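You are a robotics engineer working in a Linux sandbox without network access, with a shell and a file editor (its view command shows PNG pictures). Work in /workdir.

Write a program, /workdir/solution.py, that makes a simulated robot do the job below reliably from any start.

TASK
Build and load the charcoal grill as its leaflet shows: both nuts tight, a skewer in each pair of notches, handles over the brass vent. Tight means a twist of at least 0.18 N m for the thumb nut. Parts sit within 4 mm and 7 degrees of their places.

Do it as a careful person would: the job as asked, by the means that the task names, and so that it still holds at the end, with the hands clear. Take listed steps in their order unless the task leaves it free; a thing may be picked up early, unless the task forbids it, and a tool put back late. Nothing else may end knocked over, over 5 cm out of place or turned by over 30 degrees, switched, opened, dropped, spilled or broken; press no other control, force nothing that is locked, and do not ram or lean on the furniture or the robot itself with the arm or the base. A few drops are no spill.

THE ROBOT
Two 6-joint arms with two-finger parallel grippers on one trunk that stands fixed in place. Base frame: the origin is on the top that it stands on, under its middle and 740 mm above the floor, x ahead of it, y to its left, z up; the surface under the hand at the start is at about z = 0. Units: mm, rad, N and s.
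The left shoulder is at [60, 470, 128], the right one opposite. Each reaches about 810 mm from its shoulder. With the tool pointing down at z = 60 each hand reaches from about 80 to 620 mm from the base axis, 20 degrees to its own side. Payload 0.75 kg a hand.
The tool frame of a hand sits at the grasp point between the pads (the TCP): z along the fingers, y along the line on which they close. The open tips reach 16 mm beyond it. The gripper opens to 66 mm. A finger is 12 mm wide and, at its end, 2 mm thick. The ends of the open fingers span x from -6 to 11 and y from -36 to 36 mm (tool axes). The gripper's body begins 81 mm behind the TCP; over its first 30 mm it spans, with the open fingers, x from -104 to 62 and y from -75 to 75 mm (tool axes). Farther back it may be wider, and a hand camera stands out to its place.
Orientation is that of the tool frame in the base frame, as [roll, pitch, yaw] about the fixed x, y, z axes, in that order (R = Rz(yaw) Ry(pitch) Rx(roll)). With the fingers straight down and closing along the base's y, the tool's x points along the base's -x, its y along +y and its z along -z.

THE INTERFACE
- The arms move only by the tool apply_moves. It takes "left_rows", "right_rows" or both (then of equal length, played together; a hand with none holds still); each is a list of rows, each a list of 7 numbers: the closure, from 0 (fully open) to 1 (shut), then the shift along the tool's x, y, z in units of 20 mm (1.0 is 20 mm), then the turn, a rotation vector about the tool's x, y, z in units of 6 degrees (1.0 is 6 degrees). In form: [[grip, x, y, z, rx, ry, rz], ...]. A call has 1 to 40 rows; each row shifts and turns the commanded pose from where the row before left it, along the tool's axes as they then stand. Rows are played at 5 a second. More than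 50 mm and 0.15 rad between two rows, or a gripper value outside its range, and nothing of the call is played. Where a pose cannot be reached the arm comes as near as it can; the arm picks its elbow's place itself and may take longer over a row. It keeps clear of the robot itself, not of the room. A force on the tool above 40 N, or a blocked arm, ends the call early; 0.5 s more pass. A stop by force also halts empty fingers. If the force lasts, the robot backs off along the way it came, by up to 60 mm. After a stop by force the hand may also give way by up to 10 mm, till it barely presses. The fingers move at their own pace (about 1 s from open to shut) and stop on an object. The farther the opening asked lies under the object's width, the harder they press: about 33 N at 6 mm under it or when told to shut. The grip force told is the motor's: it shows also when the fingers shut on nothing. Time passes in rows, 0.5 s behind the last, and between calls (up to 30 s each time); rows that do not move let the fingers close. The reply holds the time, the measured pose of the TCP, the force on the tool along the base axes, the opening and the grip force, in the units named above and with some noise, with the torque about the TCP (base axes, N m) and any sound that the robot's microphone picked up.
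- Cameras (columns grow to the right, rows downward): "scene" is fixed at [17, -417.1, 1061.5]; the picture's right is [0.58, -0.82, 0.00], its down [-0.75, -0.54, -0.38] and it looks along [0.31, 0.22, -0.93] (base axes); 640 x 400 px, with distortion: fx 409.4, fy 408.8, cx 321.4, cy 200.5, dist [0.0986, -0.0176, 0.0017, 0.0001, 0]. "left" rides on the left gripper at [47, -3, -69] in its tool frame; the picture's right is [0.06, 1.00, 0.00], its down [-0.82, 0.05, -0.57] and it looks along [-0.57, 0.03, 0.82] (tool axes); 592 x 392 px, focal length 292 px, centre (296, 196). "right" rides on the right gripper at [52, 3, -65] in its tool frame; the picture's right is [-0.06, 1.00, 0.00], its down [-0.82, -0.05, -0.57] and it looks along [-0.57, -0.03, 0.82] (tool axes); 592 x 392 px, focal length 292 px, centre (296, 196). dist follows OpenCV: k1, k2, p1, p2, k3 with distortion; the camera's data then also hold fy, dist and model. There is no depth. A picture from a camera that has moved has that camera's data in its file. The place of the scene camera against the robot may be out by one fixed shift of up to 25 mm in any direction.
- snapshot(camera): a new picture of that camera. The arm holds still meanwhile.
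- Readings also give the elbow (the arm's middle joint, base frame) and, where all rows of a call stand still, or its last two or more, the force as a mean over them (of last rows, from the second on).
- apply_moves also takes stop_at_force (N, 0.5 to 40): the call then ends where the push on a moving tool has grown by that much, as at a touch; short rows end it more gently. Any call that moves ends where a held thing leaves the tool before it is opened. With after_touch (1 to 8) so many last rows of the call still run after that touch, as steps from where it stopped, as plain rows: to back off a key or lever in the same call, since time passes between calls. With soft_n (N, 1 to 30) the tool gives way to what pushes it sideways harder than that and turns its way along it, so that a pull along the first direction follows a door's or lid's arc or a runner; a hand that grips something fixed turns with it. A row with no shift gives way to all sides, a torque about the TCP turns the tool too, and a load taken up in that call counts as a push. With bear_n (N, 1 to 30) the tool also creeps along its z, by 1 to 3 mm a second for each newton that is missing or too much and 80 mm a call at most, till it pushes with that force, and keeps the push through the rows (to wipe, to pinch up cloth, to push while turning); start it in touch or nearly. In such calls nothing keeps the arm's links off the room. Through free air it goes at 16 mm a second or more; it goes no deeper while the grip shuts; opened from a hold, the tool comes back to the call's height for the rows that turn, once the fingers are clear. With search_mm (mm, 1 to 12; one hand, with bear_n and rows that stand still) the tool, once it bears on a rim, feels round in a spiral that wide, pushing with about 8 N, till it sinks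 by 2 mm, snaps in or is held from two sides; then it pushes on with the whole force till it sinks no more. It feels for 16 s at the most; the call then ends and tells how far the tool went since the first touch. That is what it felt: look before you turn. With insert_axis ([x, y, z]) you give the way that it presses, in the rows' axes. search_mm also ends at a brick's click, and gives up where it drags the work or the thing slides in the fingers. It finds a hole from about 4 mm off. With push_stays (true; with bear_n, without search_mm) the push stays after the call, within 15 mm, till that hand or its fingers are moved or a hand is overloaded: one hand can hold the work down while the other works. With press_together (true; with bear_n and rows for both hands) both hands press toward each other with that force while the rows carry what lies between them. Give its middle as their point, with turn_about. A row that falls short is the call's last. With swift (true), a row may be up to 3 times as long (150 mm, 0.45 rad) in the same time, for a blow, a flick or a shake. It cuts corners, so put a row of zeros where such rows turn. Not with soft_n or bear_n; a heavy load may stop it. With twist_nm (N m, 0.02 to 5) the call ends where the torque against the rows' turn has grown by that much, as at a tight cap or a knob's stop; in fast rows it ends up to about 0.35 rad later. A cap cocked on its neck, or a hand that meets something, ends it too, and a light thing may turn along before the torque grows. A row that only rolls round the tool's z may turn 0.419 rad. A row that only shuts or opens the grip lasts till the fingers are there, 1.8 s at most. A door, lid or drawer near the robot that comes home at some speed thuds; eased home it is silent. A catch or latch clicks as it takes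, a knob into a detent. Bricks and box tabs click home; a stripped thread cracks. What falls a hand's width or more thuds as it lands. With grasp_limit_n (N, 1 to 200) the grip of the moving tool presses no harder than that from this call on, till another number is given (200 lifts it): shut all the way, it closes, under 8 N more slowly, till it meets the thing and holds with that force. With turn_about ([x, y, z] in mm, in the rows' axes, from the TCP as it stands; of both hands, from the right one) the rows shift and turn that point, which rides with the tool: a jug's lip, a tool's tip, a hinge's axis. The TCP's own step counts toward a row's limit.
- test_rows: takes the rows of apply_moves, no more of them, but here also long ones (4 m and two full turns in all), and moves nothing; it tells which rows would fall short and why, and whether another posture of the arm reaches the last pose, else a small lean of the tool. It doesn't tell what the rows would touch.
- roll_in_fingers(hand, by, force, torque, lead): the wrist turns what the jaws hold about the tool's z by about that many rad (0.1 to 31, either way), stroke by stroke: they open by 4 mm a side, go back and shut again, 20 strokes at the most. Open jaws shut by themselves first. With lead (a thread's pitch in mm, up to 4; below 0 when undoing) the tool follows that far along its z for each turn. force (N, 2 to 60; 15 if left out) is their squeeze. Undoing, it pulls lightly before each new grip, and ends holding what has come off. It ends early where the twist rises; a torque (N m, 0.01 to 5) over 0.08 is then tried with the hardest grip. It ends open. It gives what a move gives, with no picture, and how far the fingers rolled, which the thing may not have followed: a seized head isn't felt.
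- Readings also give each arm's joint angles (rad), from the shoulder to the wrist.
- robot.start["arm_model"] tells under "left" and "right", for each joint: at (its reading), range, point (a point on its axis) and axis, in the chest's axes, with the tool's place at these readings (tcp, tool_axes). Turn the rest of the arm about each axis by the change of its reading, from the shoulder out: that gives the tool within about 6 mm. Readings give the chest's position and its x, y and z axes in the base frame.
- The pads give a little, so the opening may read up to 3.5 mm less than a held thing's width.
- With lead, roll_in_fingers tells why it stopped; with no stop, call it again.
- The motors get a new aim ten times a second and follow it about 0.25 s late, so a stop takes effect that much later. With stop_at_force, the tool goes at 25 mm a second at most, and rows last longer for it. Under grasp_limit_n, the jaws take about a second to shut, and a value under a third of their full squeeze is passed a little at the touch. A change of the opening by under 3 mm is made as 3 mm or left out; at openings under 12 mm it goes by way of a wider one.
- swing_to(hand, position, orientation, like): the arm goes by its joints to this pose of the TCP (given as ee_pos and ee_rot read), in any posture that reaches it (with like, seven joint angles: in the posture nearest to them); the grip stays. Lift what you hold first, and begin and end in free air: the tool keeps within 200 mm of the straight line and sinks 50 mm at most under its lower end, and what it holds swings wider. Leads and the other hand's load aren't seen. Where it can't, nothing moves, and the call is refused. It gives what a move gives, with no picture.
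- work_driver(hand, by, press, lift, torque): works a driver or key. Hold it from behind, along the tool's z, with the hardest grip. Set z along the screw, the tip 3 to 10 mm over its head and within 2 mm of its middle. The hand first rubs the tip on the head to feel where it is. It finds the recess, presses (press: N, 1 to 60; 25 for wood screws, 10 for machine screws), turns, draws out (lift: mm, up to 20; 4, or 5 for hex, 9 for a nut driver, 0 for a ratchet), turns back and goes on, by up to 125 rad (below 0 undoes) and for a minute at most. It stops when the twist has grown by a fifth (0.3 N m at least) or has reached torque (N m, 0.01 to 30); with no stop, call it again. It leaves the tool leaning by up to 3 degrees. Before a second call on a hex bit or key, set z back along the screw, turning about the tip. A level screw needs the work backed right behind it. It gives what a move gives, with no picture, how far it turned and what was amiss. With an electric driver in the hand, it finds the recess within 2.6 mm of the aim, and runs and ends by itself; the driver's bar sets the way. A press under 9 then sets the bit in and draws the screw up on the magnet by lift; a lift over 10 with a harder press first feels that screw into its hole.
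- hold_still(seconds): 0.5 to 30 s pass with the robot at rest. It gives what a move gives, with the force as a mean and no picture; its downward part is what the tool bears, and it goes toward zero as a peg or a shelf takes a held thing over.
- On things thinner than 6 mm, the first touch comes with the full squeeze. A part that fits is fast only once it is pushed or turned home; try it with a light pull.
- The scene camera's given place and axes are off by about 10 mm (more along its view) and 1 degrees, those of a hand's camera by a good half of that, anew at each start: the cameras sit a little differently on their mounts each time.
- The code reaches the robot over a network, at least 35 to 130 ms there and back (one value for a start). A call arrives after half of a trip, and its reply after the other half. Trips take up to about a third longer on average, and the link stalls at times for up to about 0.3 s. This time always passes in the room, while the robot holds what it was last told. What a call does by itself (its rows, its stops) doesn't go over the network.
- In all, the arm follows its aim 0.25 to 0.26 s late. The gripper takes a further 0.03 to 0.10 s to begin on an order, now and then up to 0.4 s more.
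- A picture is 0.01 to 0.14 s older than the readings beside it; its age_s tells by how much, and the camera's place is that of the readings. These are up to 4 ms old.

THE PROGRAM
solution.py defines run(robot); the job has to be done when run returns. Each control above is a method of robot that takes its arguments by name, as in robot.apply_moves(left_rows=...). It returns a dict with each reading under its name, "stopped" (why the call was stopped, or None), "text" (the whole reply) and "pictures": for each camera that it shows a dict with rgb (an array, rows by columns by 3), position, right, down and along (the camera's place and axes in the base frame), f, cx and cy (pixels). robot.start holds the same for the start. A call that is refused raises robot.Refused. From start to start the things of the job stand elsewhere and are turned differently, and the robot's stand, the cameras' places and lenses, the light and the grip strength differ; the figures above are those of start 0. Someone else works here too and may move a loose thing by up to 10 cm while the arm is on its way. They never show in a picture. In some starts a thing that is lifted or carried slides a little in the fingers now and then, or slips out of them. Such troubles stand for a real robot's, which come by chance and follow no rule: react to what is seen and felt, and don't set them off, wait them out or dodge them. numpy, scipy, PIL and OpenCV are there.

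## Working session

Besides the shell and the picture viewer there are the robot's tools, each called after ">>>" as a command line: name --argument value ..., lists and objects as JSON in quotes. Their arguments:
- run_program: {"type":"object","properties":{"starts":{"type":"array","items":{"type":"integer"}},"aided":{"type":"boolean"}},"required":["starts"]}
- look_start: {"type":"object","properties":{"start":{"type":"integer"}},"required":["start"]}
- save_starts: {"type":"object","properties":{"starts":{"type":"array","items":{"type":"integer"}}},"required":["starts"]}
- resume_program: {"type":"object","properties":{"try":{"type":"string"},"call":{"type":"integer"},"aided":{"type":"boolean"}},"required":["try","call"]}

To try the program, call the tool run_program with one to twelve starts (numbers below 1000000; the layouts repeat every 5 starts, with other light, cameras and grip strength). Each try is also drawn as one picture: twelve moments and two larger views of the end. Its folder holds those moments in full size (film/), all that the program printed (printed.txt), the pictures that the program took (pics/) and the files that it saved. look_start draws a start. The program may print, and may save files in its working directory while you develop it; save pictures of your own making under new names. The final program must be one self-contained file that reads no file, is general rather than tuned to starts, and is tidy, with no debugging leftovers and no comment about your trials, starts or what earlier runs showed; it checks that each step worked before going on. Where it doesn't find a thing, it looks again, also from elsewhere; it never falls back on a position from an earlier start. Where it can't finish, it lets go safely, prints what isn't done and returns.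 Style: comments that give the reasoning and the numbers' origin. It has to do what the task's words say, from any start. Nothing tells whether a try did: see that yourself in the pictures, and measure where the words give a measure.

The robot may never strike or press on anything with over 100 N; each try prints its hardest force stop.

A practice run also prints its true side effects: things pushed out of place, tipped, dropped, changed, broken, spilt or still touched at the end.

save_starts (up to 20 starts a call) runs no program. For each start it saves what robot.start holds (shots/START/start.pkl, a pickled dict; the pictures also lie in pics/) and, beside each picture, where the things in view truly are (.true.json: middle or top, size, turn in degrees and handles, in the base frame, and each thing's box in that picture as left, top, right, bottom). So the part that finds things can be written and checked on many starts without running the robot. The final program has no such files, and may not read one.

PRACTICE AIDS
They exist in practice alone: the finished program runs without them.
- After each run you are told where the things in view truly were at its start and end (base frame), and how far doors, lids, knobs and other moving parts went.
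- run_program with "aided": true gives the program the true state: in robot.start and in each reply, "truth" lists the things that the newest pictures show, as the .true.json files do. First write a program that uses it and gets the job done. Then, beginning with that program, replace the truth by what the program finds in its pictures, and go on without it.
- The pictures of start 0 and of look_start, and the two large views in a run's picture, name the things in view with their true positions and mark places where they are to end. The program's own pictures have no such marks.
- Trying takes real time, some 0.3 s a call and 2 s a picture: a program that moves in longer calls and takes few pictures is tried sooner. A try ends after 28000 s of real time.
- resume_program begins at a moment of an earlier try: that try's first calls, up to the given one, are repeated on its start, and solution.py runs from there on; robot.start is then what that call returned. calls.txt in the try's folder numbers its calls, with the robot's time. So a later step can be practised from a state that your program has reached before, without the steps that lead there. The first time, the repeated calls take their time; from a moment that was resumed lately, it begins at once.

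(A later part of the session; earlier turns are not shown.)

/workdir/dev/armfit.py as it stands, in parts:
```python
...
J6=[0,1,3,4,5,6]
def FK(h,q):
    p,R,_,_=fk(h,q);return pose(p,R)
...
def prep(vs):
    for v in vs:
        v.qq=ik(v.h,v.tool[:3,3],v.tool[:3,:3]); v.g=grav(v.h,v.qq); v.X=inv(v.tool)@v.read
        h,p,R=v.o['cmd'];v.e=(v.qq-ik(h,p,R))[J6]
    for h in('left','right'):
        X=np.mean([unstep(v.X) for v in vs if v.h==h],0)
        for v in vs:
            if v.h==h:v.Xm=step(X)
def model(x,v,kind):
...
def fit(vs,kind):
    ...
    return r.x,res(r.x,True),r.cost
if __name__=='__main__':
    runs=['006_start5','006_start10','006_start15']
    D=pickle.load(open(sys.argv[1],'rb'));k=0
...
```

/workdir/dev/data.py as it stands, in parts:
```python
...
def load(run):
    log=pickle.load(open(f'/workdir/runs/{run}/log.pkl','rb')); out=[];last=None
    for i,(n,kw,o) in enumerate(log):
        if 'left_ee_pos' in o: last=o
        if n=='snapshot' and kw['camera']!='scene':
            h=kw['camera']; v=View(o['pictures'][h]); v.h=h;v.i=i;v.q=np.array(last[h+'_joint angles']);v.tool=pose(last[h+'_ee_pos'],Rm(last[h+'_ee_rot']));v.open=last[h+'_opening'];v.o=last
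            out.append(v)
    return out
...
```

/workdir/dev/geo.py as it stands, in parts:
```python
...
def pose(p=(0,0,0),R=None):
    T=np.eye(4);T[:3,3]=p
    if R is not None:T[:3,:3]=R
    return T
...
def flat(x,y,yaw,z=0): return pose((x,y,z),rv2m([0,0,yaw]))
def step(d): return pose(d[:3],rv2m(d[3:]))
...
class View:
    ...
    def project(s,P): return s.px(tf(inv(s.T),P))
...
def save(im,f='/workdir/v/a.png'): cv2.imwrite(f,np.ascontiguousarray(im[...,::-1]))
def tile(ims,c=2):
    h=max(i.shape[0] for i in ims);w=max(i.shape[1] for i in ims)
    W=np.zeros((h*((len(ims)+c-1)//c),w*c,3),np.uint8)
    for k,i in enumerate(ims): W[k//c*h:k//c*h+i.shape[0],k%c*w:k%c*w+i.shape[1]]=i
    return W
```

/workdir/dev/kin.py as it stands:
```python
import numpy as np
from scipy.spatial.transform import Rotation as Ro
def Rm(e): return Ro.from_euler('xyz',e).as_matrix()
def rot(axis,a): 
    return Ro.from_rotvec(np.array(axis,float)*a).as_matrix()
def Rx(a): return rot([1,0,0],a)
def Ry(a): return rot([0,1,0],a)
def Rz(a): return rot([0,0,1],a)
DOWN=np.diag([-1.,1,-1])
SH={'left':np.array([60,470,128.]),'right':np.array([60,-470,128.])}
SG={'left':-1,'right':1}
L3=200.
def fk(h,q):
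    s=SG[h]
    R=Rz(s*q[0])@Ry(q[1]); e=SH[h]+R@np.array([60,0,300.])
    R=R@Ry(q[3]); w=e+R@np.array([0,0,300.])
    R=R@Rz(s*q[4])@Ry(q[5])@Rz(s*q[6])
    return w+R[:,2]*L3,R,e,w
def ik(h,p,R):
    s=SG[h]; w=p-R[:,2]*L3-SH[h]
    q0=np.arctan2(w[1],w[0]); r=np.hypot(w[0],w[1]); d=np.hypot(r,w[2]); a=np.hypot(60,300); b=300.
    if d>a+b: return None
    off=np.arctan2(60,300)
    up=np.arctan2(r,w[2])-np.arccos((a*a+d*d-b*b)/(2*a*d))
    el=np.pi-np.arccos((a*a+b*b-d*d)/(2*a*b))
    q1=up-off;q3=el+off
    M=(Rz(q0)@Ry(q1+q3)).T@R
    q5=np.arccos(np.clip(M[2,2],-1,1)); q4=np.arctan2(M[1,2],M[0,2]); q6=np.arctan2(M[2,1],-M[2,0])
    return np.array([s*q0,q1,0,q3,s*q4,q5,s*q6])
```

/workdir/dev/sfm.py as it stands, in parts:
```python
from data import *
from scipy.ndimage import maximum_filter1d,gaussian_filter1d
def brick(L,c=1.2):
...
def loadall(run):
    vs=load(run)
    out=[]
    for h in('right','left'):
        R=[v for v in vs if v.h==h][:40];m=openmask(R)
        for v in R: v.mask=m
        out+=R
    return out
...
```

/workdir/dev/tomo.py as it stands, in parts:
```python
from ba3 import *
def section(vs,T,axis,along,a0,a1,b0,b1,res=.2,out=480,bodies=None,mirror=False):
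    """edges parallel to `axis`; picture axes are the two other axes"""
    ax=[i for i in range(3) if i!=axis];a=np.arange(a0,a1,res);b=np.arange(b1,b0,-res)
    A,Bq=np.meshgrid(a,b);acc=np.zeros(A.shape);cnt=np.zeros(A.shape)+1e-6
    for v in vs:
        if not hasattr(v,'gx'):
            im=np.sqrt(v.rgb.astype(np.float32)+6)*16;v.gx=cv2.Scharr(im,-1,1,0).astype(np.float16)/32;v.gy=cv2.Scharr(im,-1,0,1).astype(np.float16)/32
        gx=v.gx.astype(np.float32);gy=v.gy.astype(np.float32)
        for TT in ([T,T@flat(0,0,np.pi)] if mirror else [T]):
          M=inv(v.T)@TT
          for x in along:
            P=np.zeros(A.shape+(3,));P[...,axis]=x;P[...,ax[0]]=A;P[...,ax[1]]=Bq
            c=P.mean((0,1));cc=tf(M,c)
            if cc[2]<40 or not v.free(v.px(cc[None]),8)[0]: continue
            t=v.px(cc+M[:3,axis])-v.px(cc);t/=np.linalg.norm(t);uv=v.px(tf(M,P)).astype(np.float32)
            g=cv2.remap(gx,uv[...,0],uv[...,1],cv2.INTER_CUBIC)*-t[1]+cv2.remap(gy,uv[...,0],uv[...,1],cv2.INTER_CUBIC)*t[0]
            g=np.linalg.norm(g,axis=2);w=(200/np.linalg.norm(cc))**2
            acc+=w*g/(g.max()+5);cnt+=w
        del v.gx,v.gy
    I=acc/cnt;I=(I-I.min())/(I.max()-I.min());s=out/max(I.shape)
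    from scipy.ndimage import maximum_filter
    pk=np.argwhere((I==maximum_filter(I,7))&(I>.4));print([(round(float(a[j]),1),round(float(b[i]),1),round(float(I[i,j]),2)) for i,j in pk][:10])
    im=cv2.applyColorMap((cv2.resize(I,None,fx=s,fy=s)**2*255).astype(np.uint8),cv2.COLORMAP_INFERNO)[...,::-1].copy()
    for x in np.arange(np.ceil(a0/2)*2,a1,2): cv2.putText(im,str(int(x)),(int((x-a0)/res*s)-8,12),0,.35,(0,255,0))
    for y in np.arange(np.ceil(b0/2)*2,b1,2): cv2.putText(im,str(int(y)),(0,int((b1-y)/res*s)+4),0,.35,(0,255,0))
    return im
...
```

```bash
cd /workdir/dev && cat > close.py <<'E'
from armfit import *
import os
def cams(run,cal):
    vs=load(run);prep(vs)
    for v in vs: v.T=model(cal[v.h],v,'qB')[0]
    return vs
if not os.path.exists('cal5.pkl'):
    D=pickle.load(open('ba2.pkl','rb'));V=loadall('006_start5');prep(V)
    for k,v in enumerate(V): v.T,v.H,v.sc=D['T'][k],D['H'][k],D['sc'][k]
    pickle.dump(({h:fit([v for v in V if v.h==h],'qB')[0] for h in('left','right')},{v.h:v.mask for v in V}),open('cal5.pkl','wb'))
CAL,MASK=pickle.load(open('cal5.pkl','rb'))
vs=cams('007_start5',CAL)
for v in vs:v.mask=MASK[v.h]
def truetool(h,o):
    x=CAL[h];q=ik(h,np.array(o[h+'_ee_pos']),Rm(o[h+'_ee_rot']));q[J6]+=x[:6]*.01
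    return pose(SH[h])@step(x[6:12]*[1,1,1,.01,.01,.01])@pose(-SH[h])@FK(h,q)
def grid(v,T,plane,a0,a1,b0,b1,c=0,s=4,gain=1.5,tick=10):
    """picture rectified on a plane of frame T"""
    ax={'xy':(0,1,2),'xz':(0,2,1),'yz':(1,2,0)}[plane]
    A,B=np.meshgrid(np.arange(a0,a1,1/s),np.arange(b1,b0,-1/s));P=np.zeros(A.shape+(3,));P[...,ax[0]]=A;P[...,ax[1]]=B;P[...,ax[2]]=c
    uv=v.project(tf(T,P)).astype(np.float32)
    im=cv2.remap(np.clip((v.rgb/255.)**(1/gain)*255,0,255).astype(np.uint8),uv[...,0],uv[...,1],cv2.INTER_CUBIC)
    for x in np.arange(np.ceil(a0/tick)*tick,a1,tick):
        for y in np.arange(np.ceil(b0/tick)*tick,b1,tick): cv2.circle(im,(int((x-a0)*s),int((b1-y)*s)),1,(255,0,255),-1)
        if round(x/tick)%2==0:cv2.putText(im,str(int(x)),(int((x-a0)*s)-8,12),0,.4,(255,255,0))
    for y in np.arange(np.ceil(b0/tick)*tick,b1,tick): cv2.putText(im,str(int(y)),(0,int((b1-y)*s)+4),0,.4,(255,255,0))
    return im
if __name__=='__main__':
    ims=[]
    for k,pl,c in[(0,'xz',36),(13,'xz',0),(2,'yz',0),(15,'yz',0),(10,'yz',0),(23,'yz',0)]:
        v=vs[k];T=truetool('right',v.o);print(k,tf(inv(T),v.T[:3,3]))
        ims.append(grid(v,T,pl,-90,70,-130,30,c,4,2) if pl=='xz' else grid(v,T,pl,-80,80,-130,30,c,4,2))
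    save(tile(ims,3))
E
export OMP_NUM_THREADS=1 OPENBLAS_NUM_THREADS=1; python3 close.py
```

```text
0 [ -9.31 276.57  12.39]
13 [ -8.72 275.82  10.97]
2 [-276.45   -7.69   12.63]
15 [-276.27   -8.65    8.66]
10 [276.78  10.17   9.48]
23 [276.15   9.36   8.64]
```

View /workdir/v/a.png

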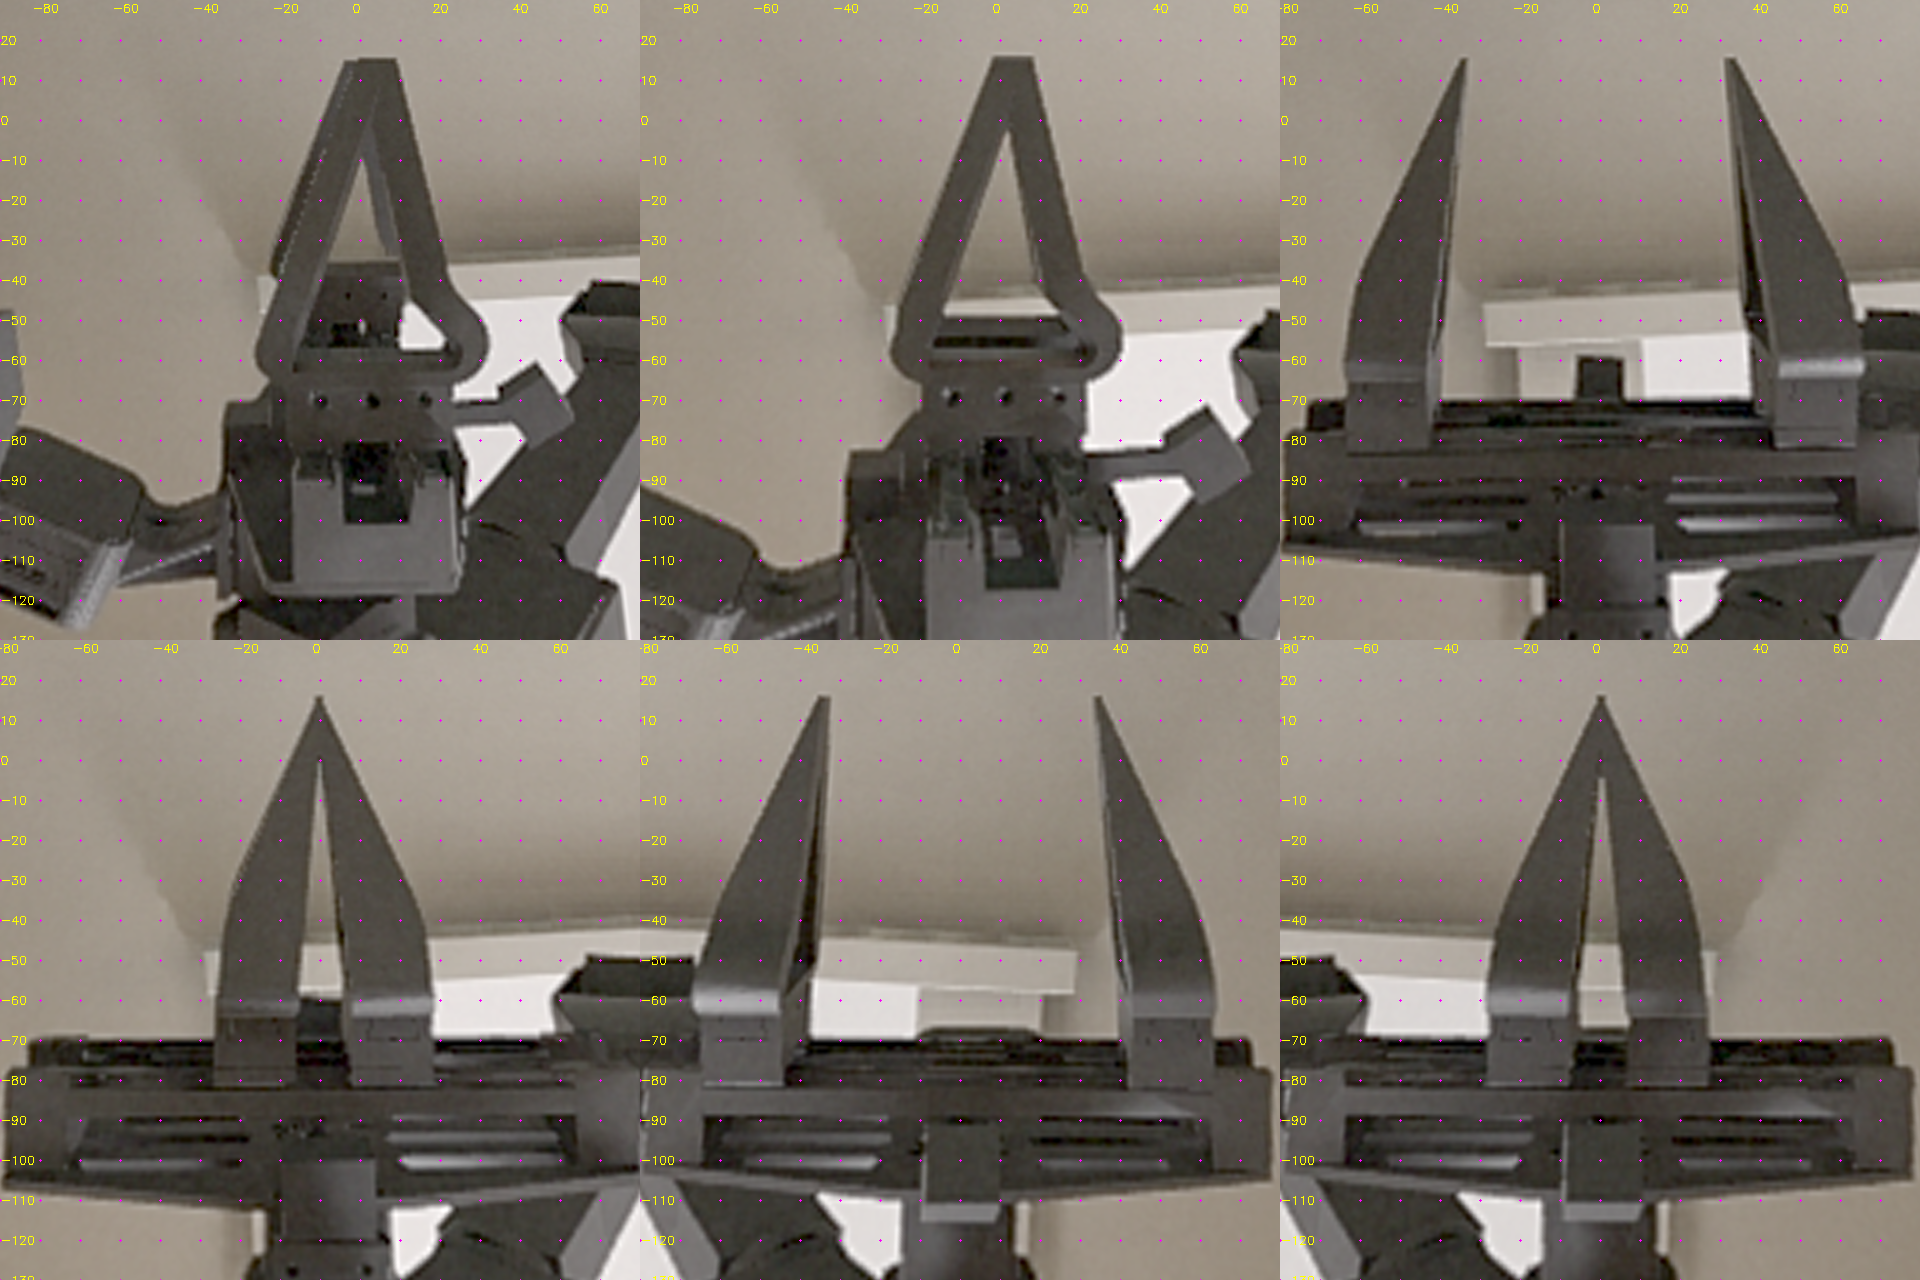

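```bash
cd /workdir/dev && export OMP_NUM_THREADS=1 OPENBLAS_NUM_THREADS=1; cat > c2.py <<'E'
from close import *
def g(v,gam=1.6): return np.clip((v.rgb/255.)**(1/gam)*255,0,255).astype(np.uint8)
def sel(a,b): return [v for v in vs if a<v.i<=b]
G=dict(rest=sel(57,107),nut=sel(107,126),grate=sel(126,169),skew=sel(169,206),clamp=sel(206,250))
if __name__=='__main__':
    save(tile([g(v,2.2)[:270] for v in G['grate'][:12]],3))
E
python3 c2.py
```

```text
(no output)
```

View /workdir/v/a.png

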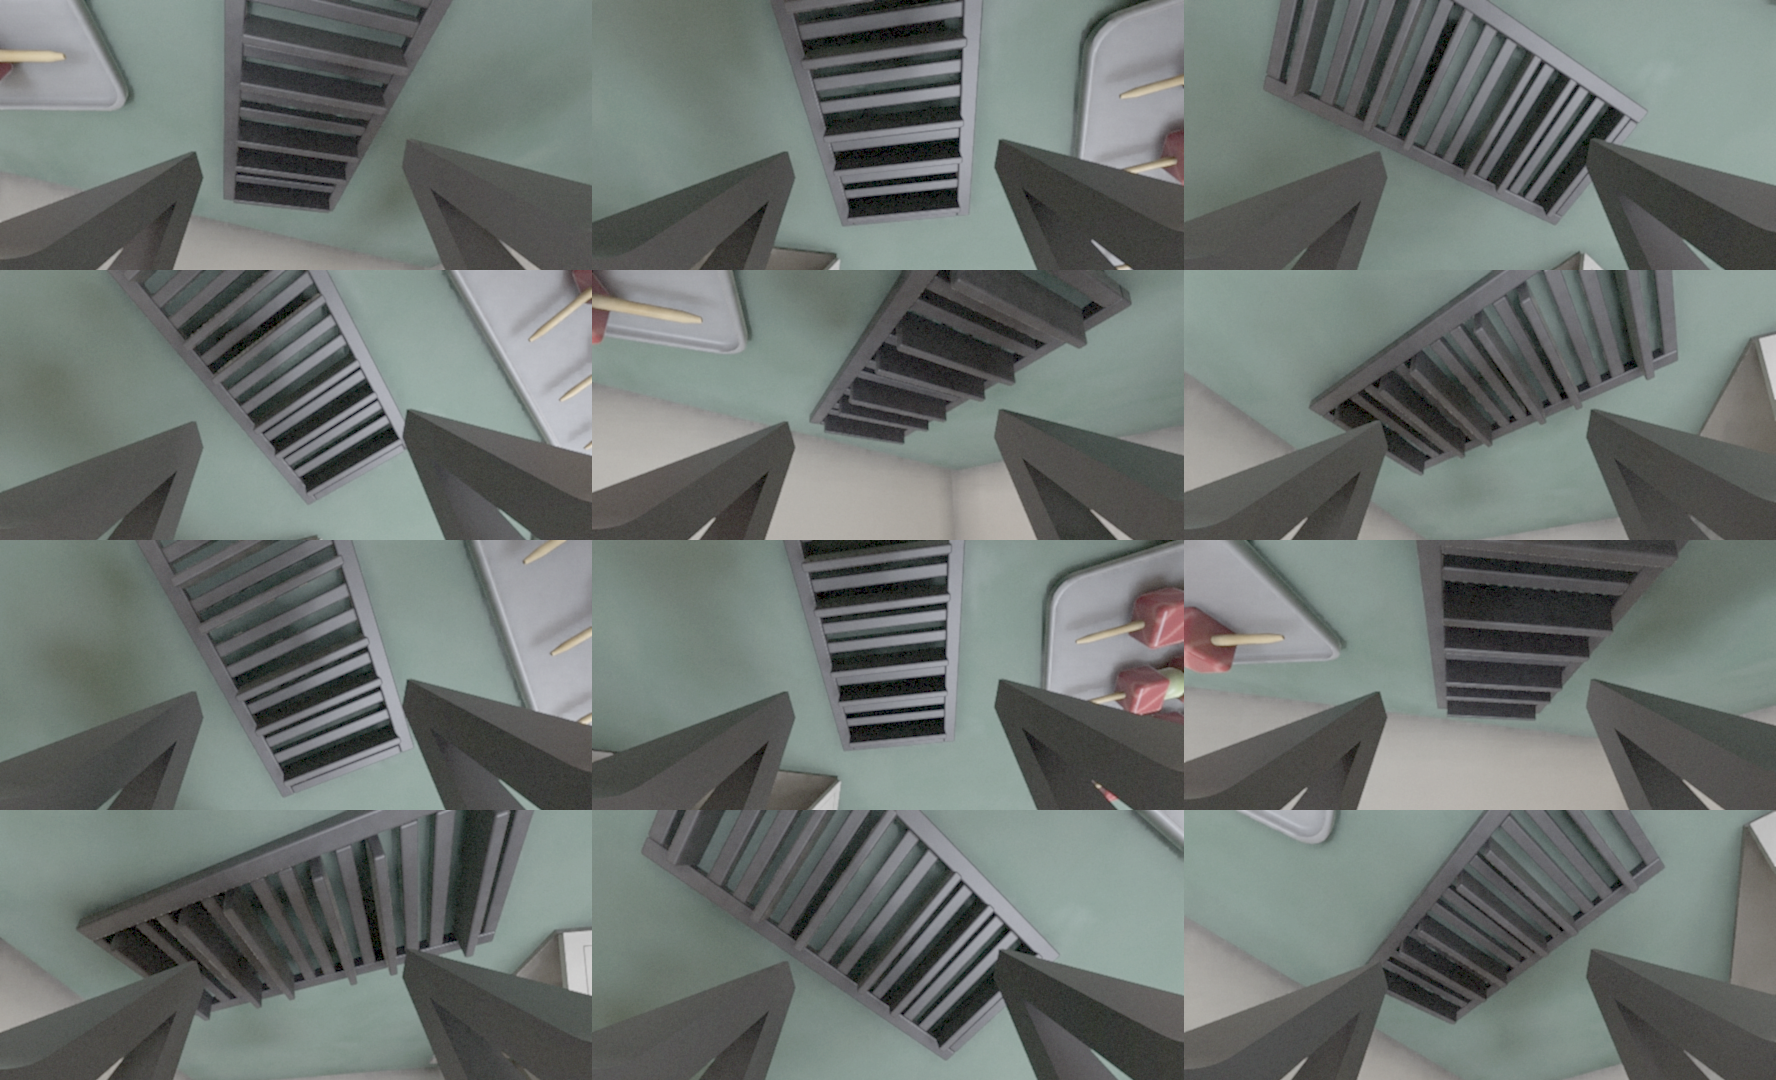

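```bash
cd /workdir/dev && export OMP_NUM_THREADS=1 OPENBLAS_NUM_THREADS=1; python3 - <<'E'
s=open('tomo.py').read()
a=s.index('def section');b=s.index("if __name__")
open('sect.py','w').write('from data import *\n'+s[a:b])
E
cat > c3.py <<'E'
from c2 import *
from sect import section
T=flat(491,-469,np.radians(-76));V=G['grate']
ims=[grid(V[k],T,'xy',-95,95,-48,48,z,4.5,2.5) for k,z in[(2,18),(2,6),(10,18),(9,6)]]
a=section(V,T,1,[-20,-10,0,10,20],-95,95,-4,24,.3,1710)
save(np.vstack([tile(ims,2),a[:,:1710]]))
E
python3 c3.py
```

```text
[(-44.3, 24.0, 0.42), (-39.2, 24.0, 0.61), (-25.1, 24.0, 0.49), (-20.3, 23.4, 0.49), (-38.0, 23.1, 0.67), (35.5, 22.2, 0.41), (-14.6, 21.9, 0.74), (-40.4, 21.6, 0.61), (-20.9, 21.6, 0.54), (39.1, 21.6, 0.42)]
```

View /workdir/v/a.png

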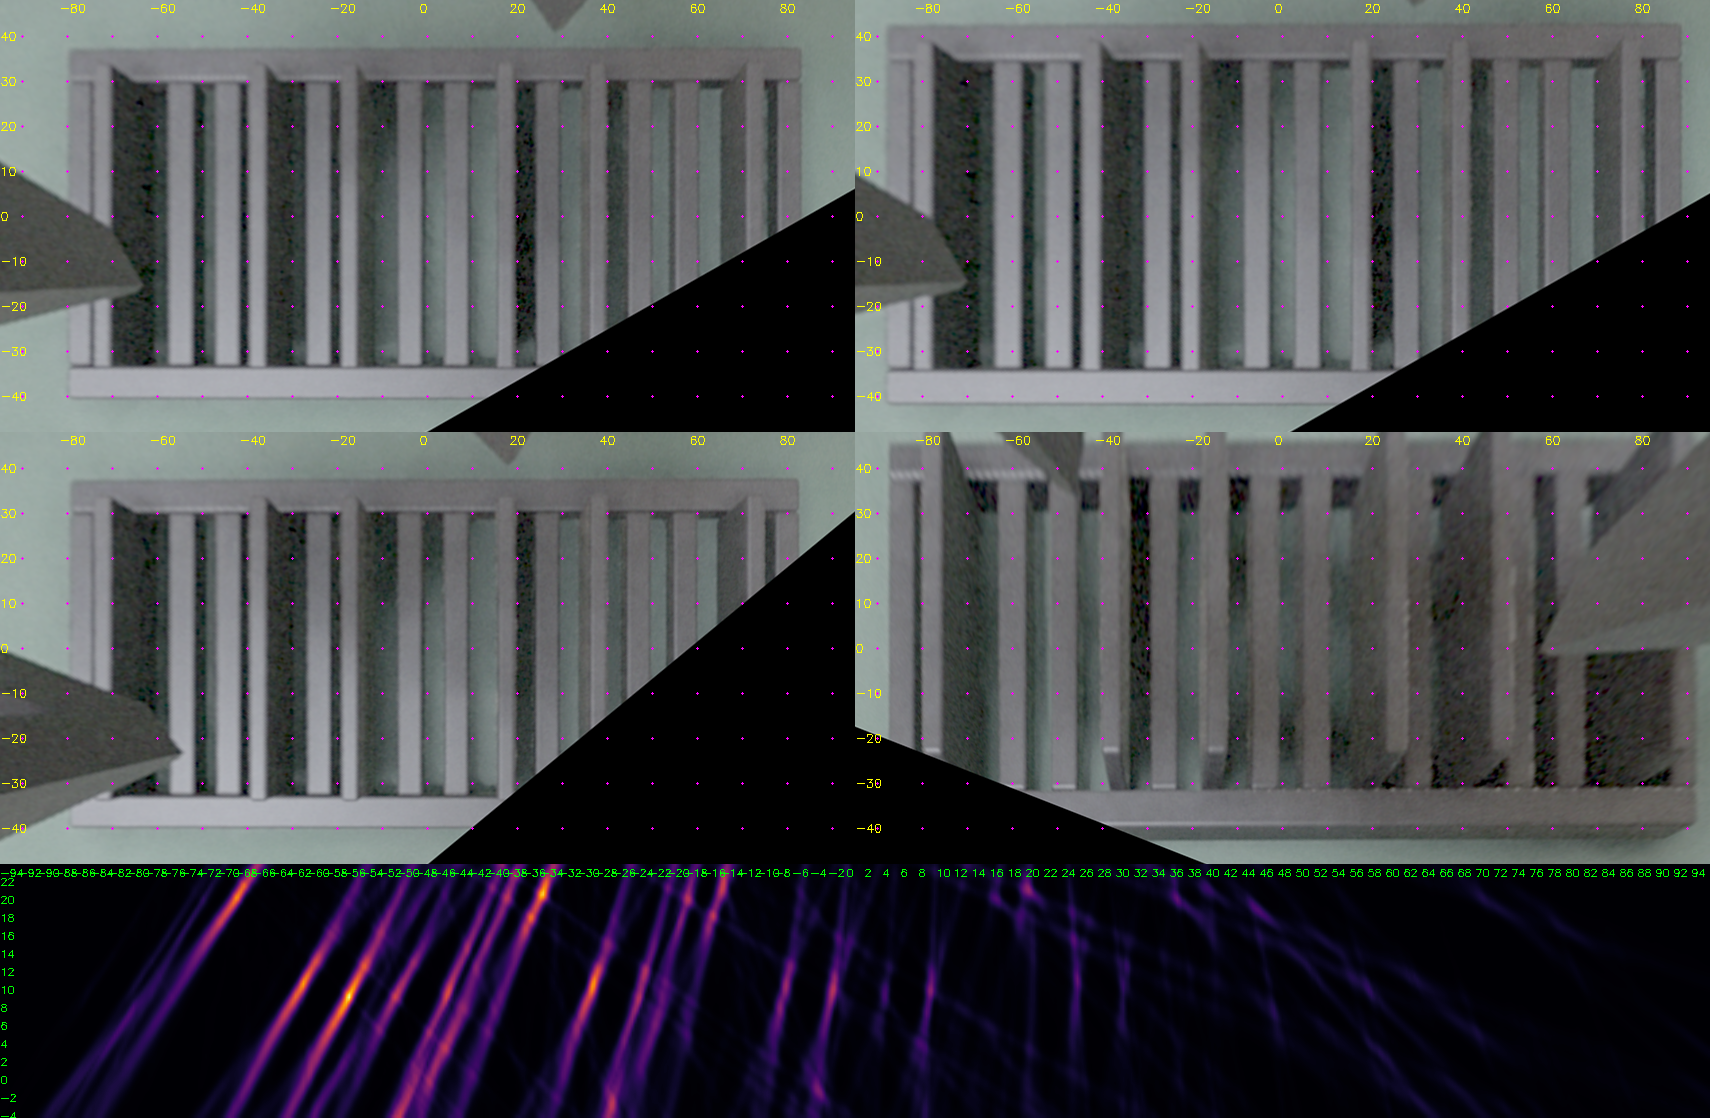

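```bash
cd /workdir/dev && export OMP_NUM_THREADS=1 OPENBLAS_NUM_THREADS=1; cat > c3.py <<'E'
from c2 import *
V=G['rest']
T=flat(437,-115,np.radians(-94))
for k,v in enumerate(V+G['nut']): print(k,tf(inv(T),v.T[:3,3]).round(0),end=';')
save(tile([g(v,1.2)[:230] for v in V[:9]+G['nut'][:3]+G['skew'][:6]],3))
E
python3 c3.py
```

```text
0 [126.  30. 145.];1 [148.  16. 133.];2 [ 99. -20. 153.];3 [ 69. -42. 153.];4 [ 80. -81. 143.];5 [165.  64. 115.];6 [ 83. -32. 173.];7 [102. -17. 160.];8 [110.  14. 134.];9 [-23. -67. 131.];10 [-29. -89. 121.];11 [ 58. -20. 161.];12 [ 77. -51. 134.];13 [ 53.   8. 161.];14 [ 13. -17. 171.];15 [121.  44.  97.];16 [164. -27. 158.];17 [189.  -3. 135.];18 [223.   7. 126.];19 [183. -18. 151.];20 [139. -71. 128.];21 [197. -30. 140.];
```

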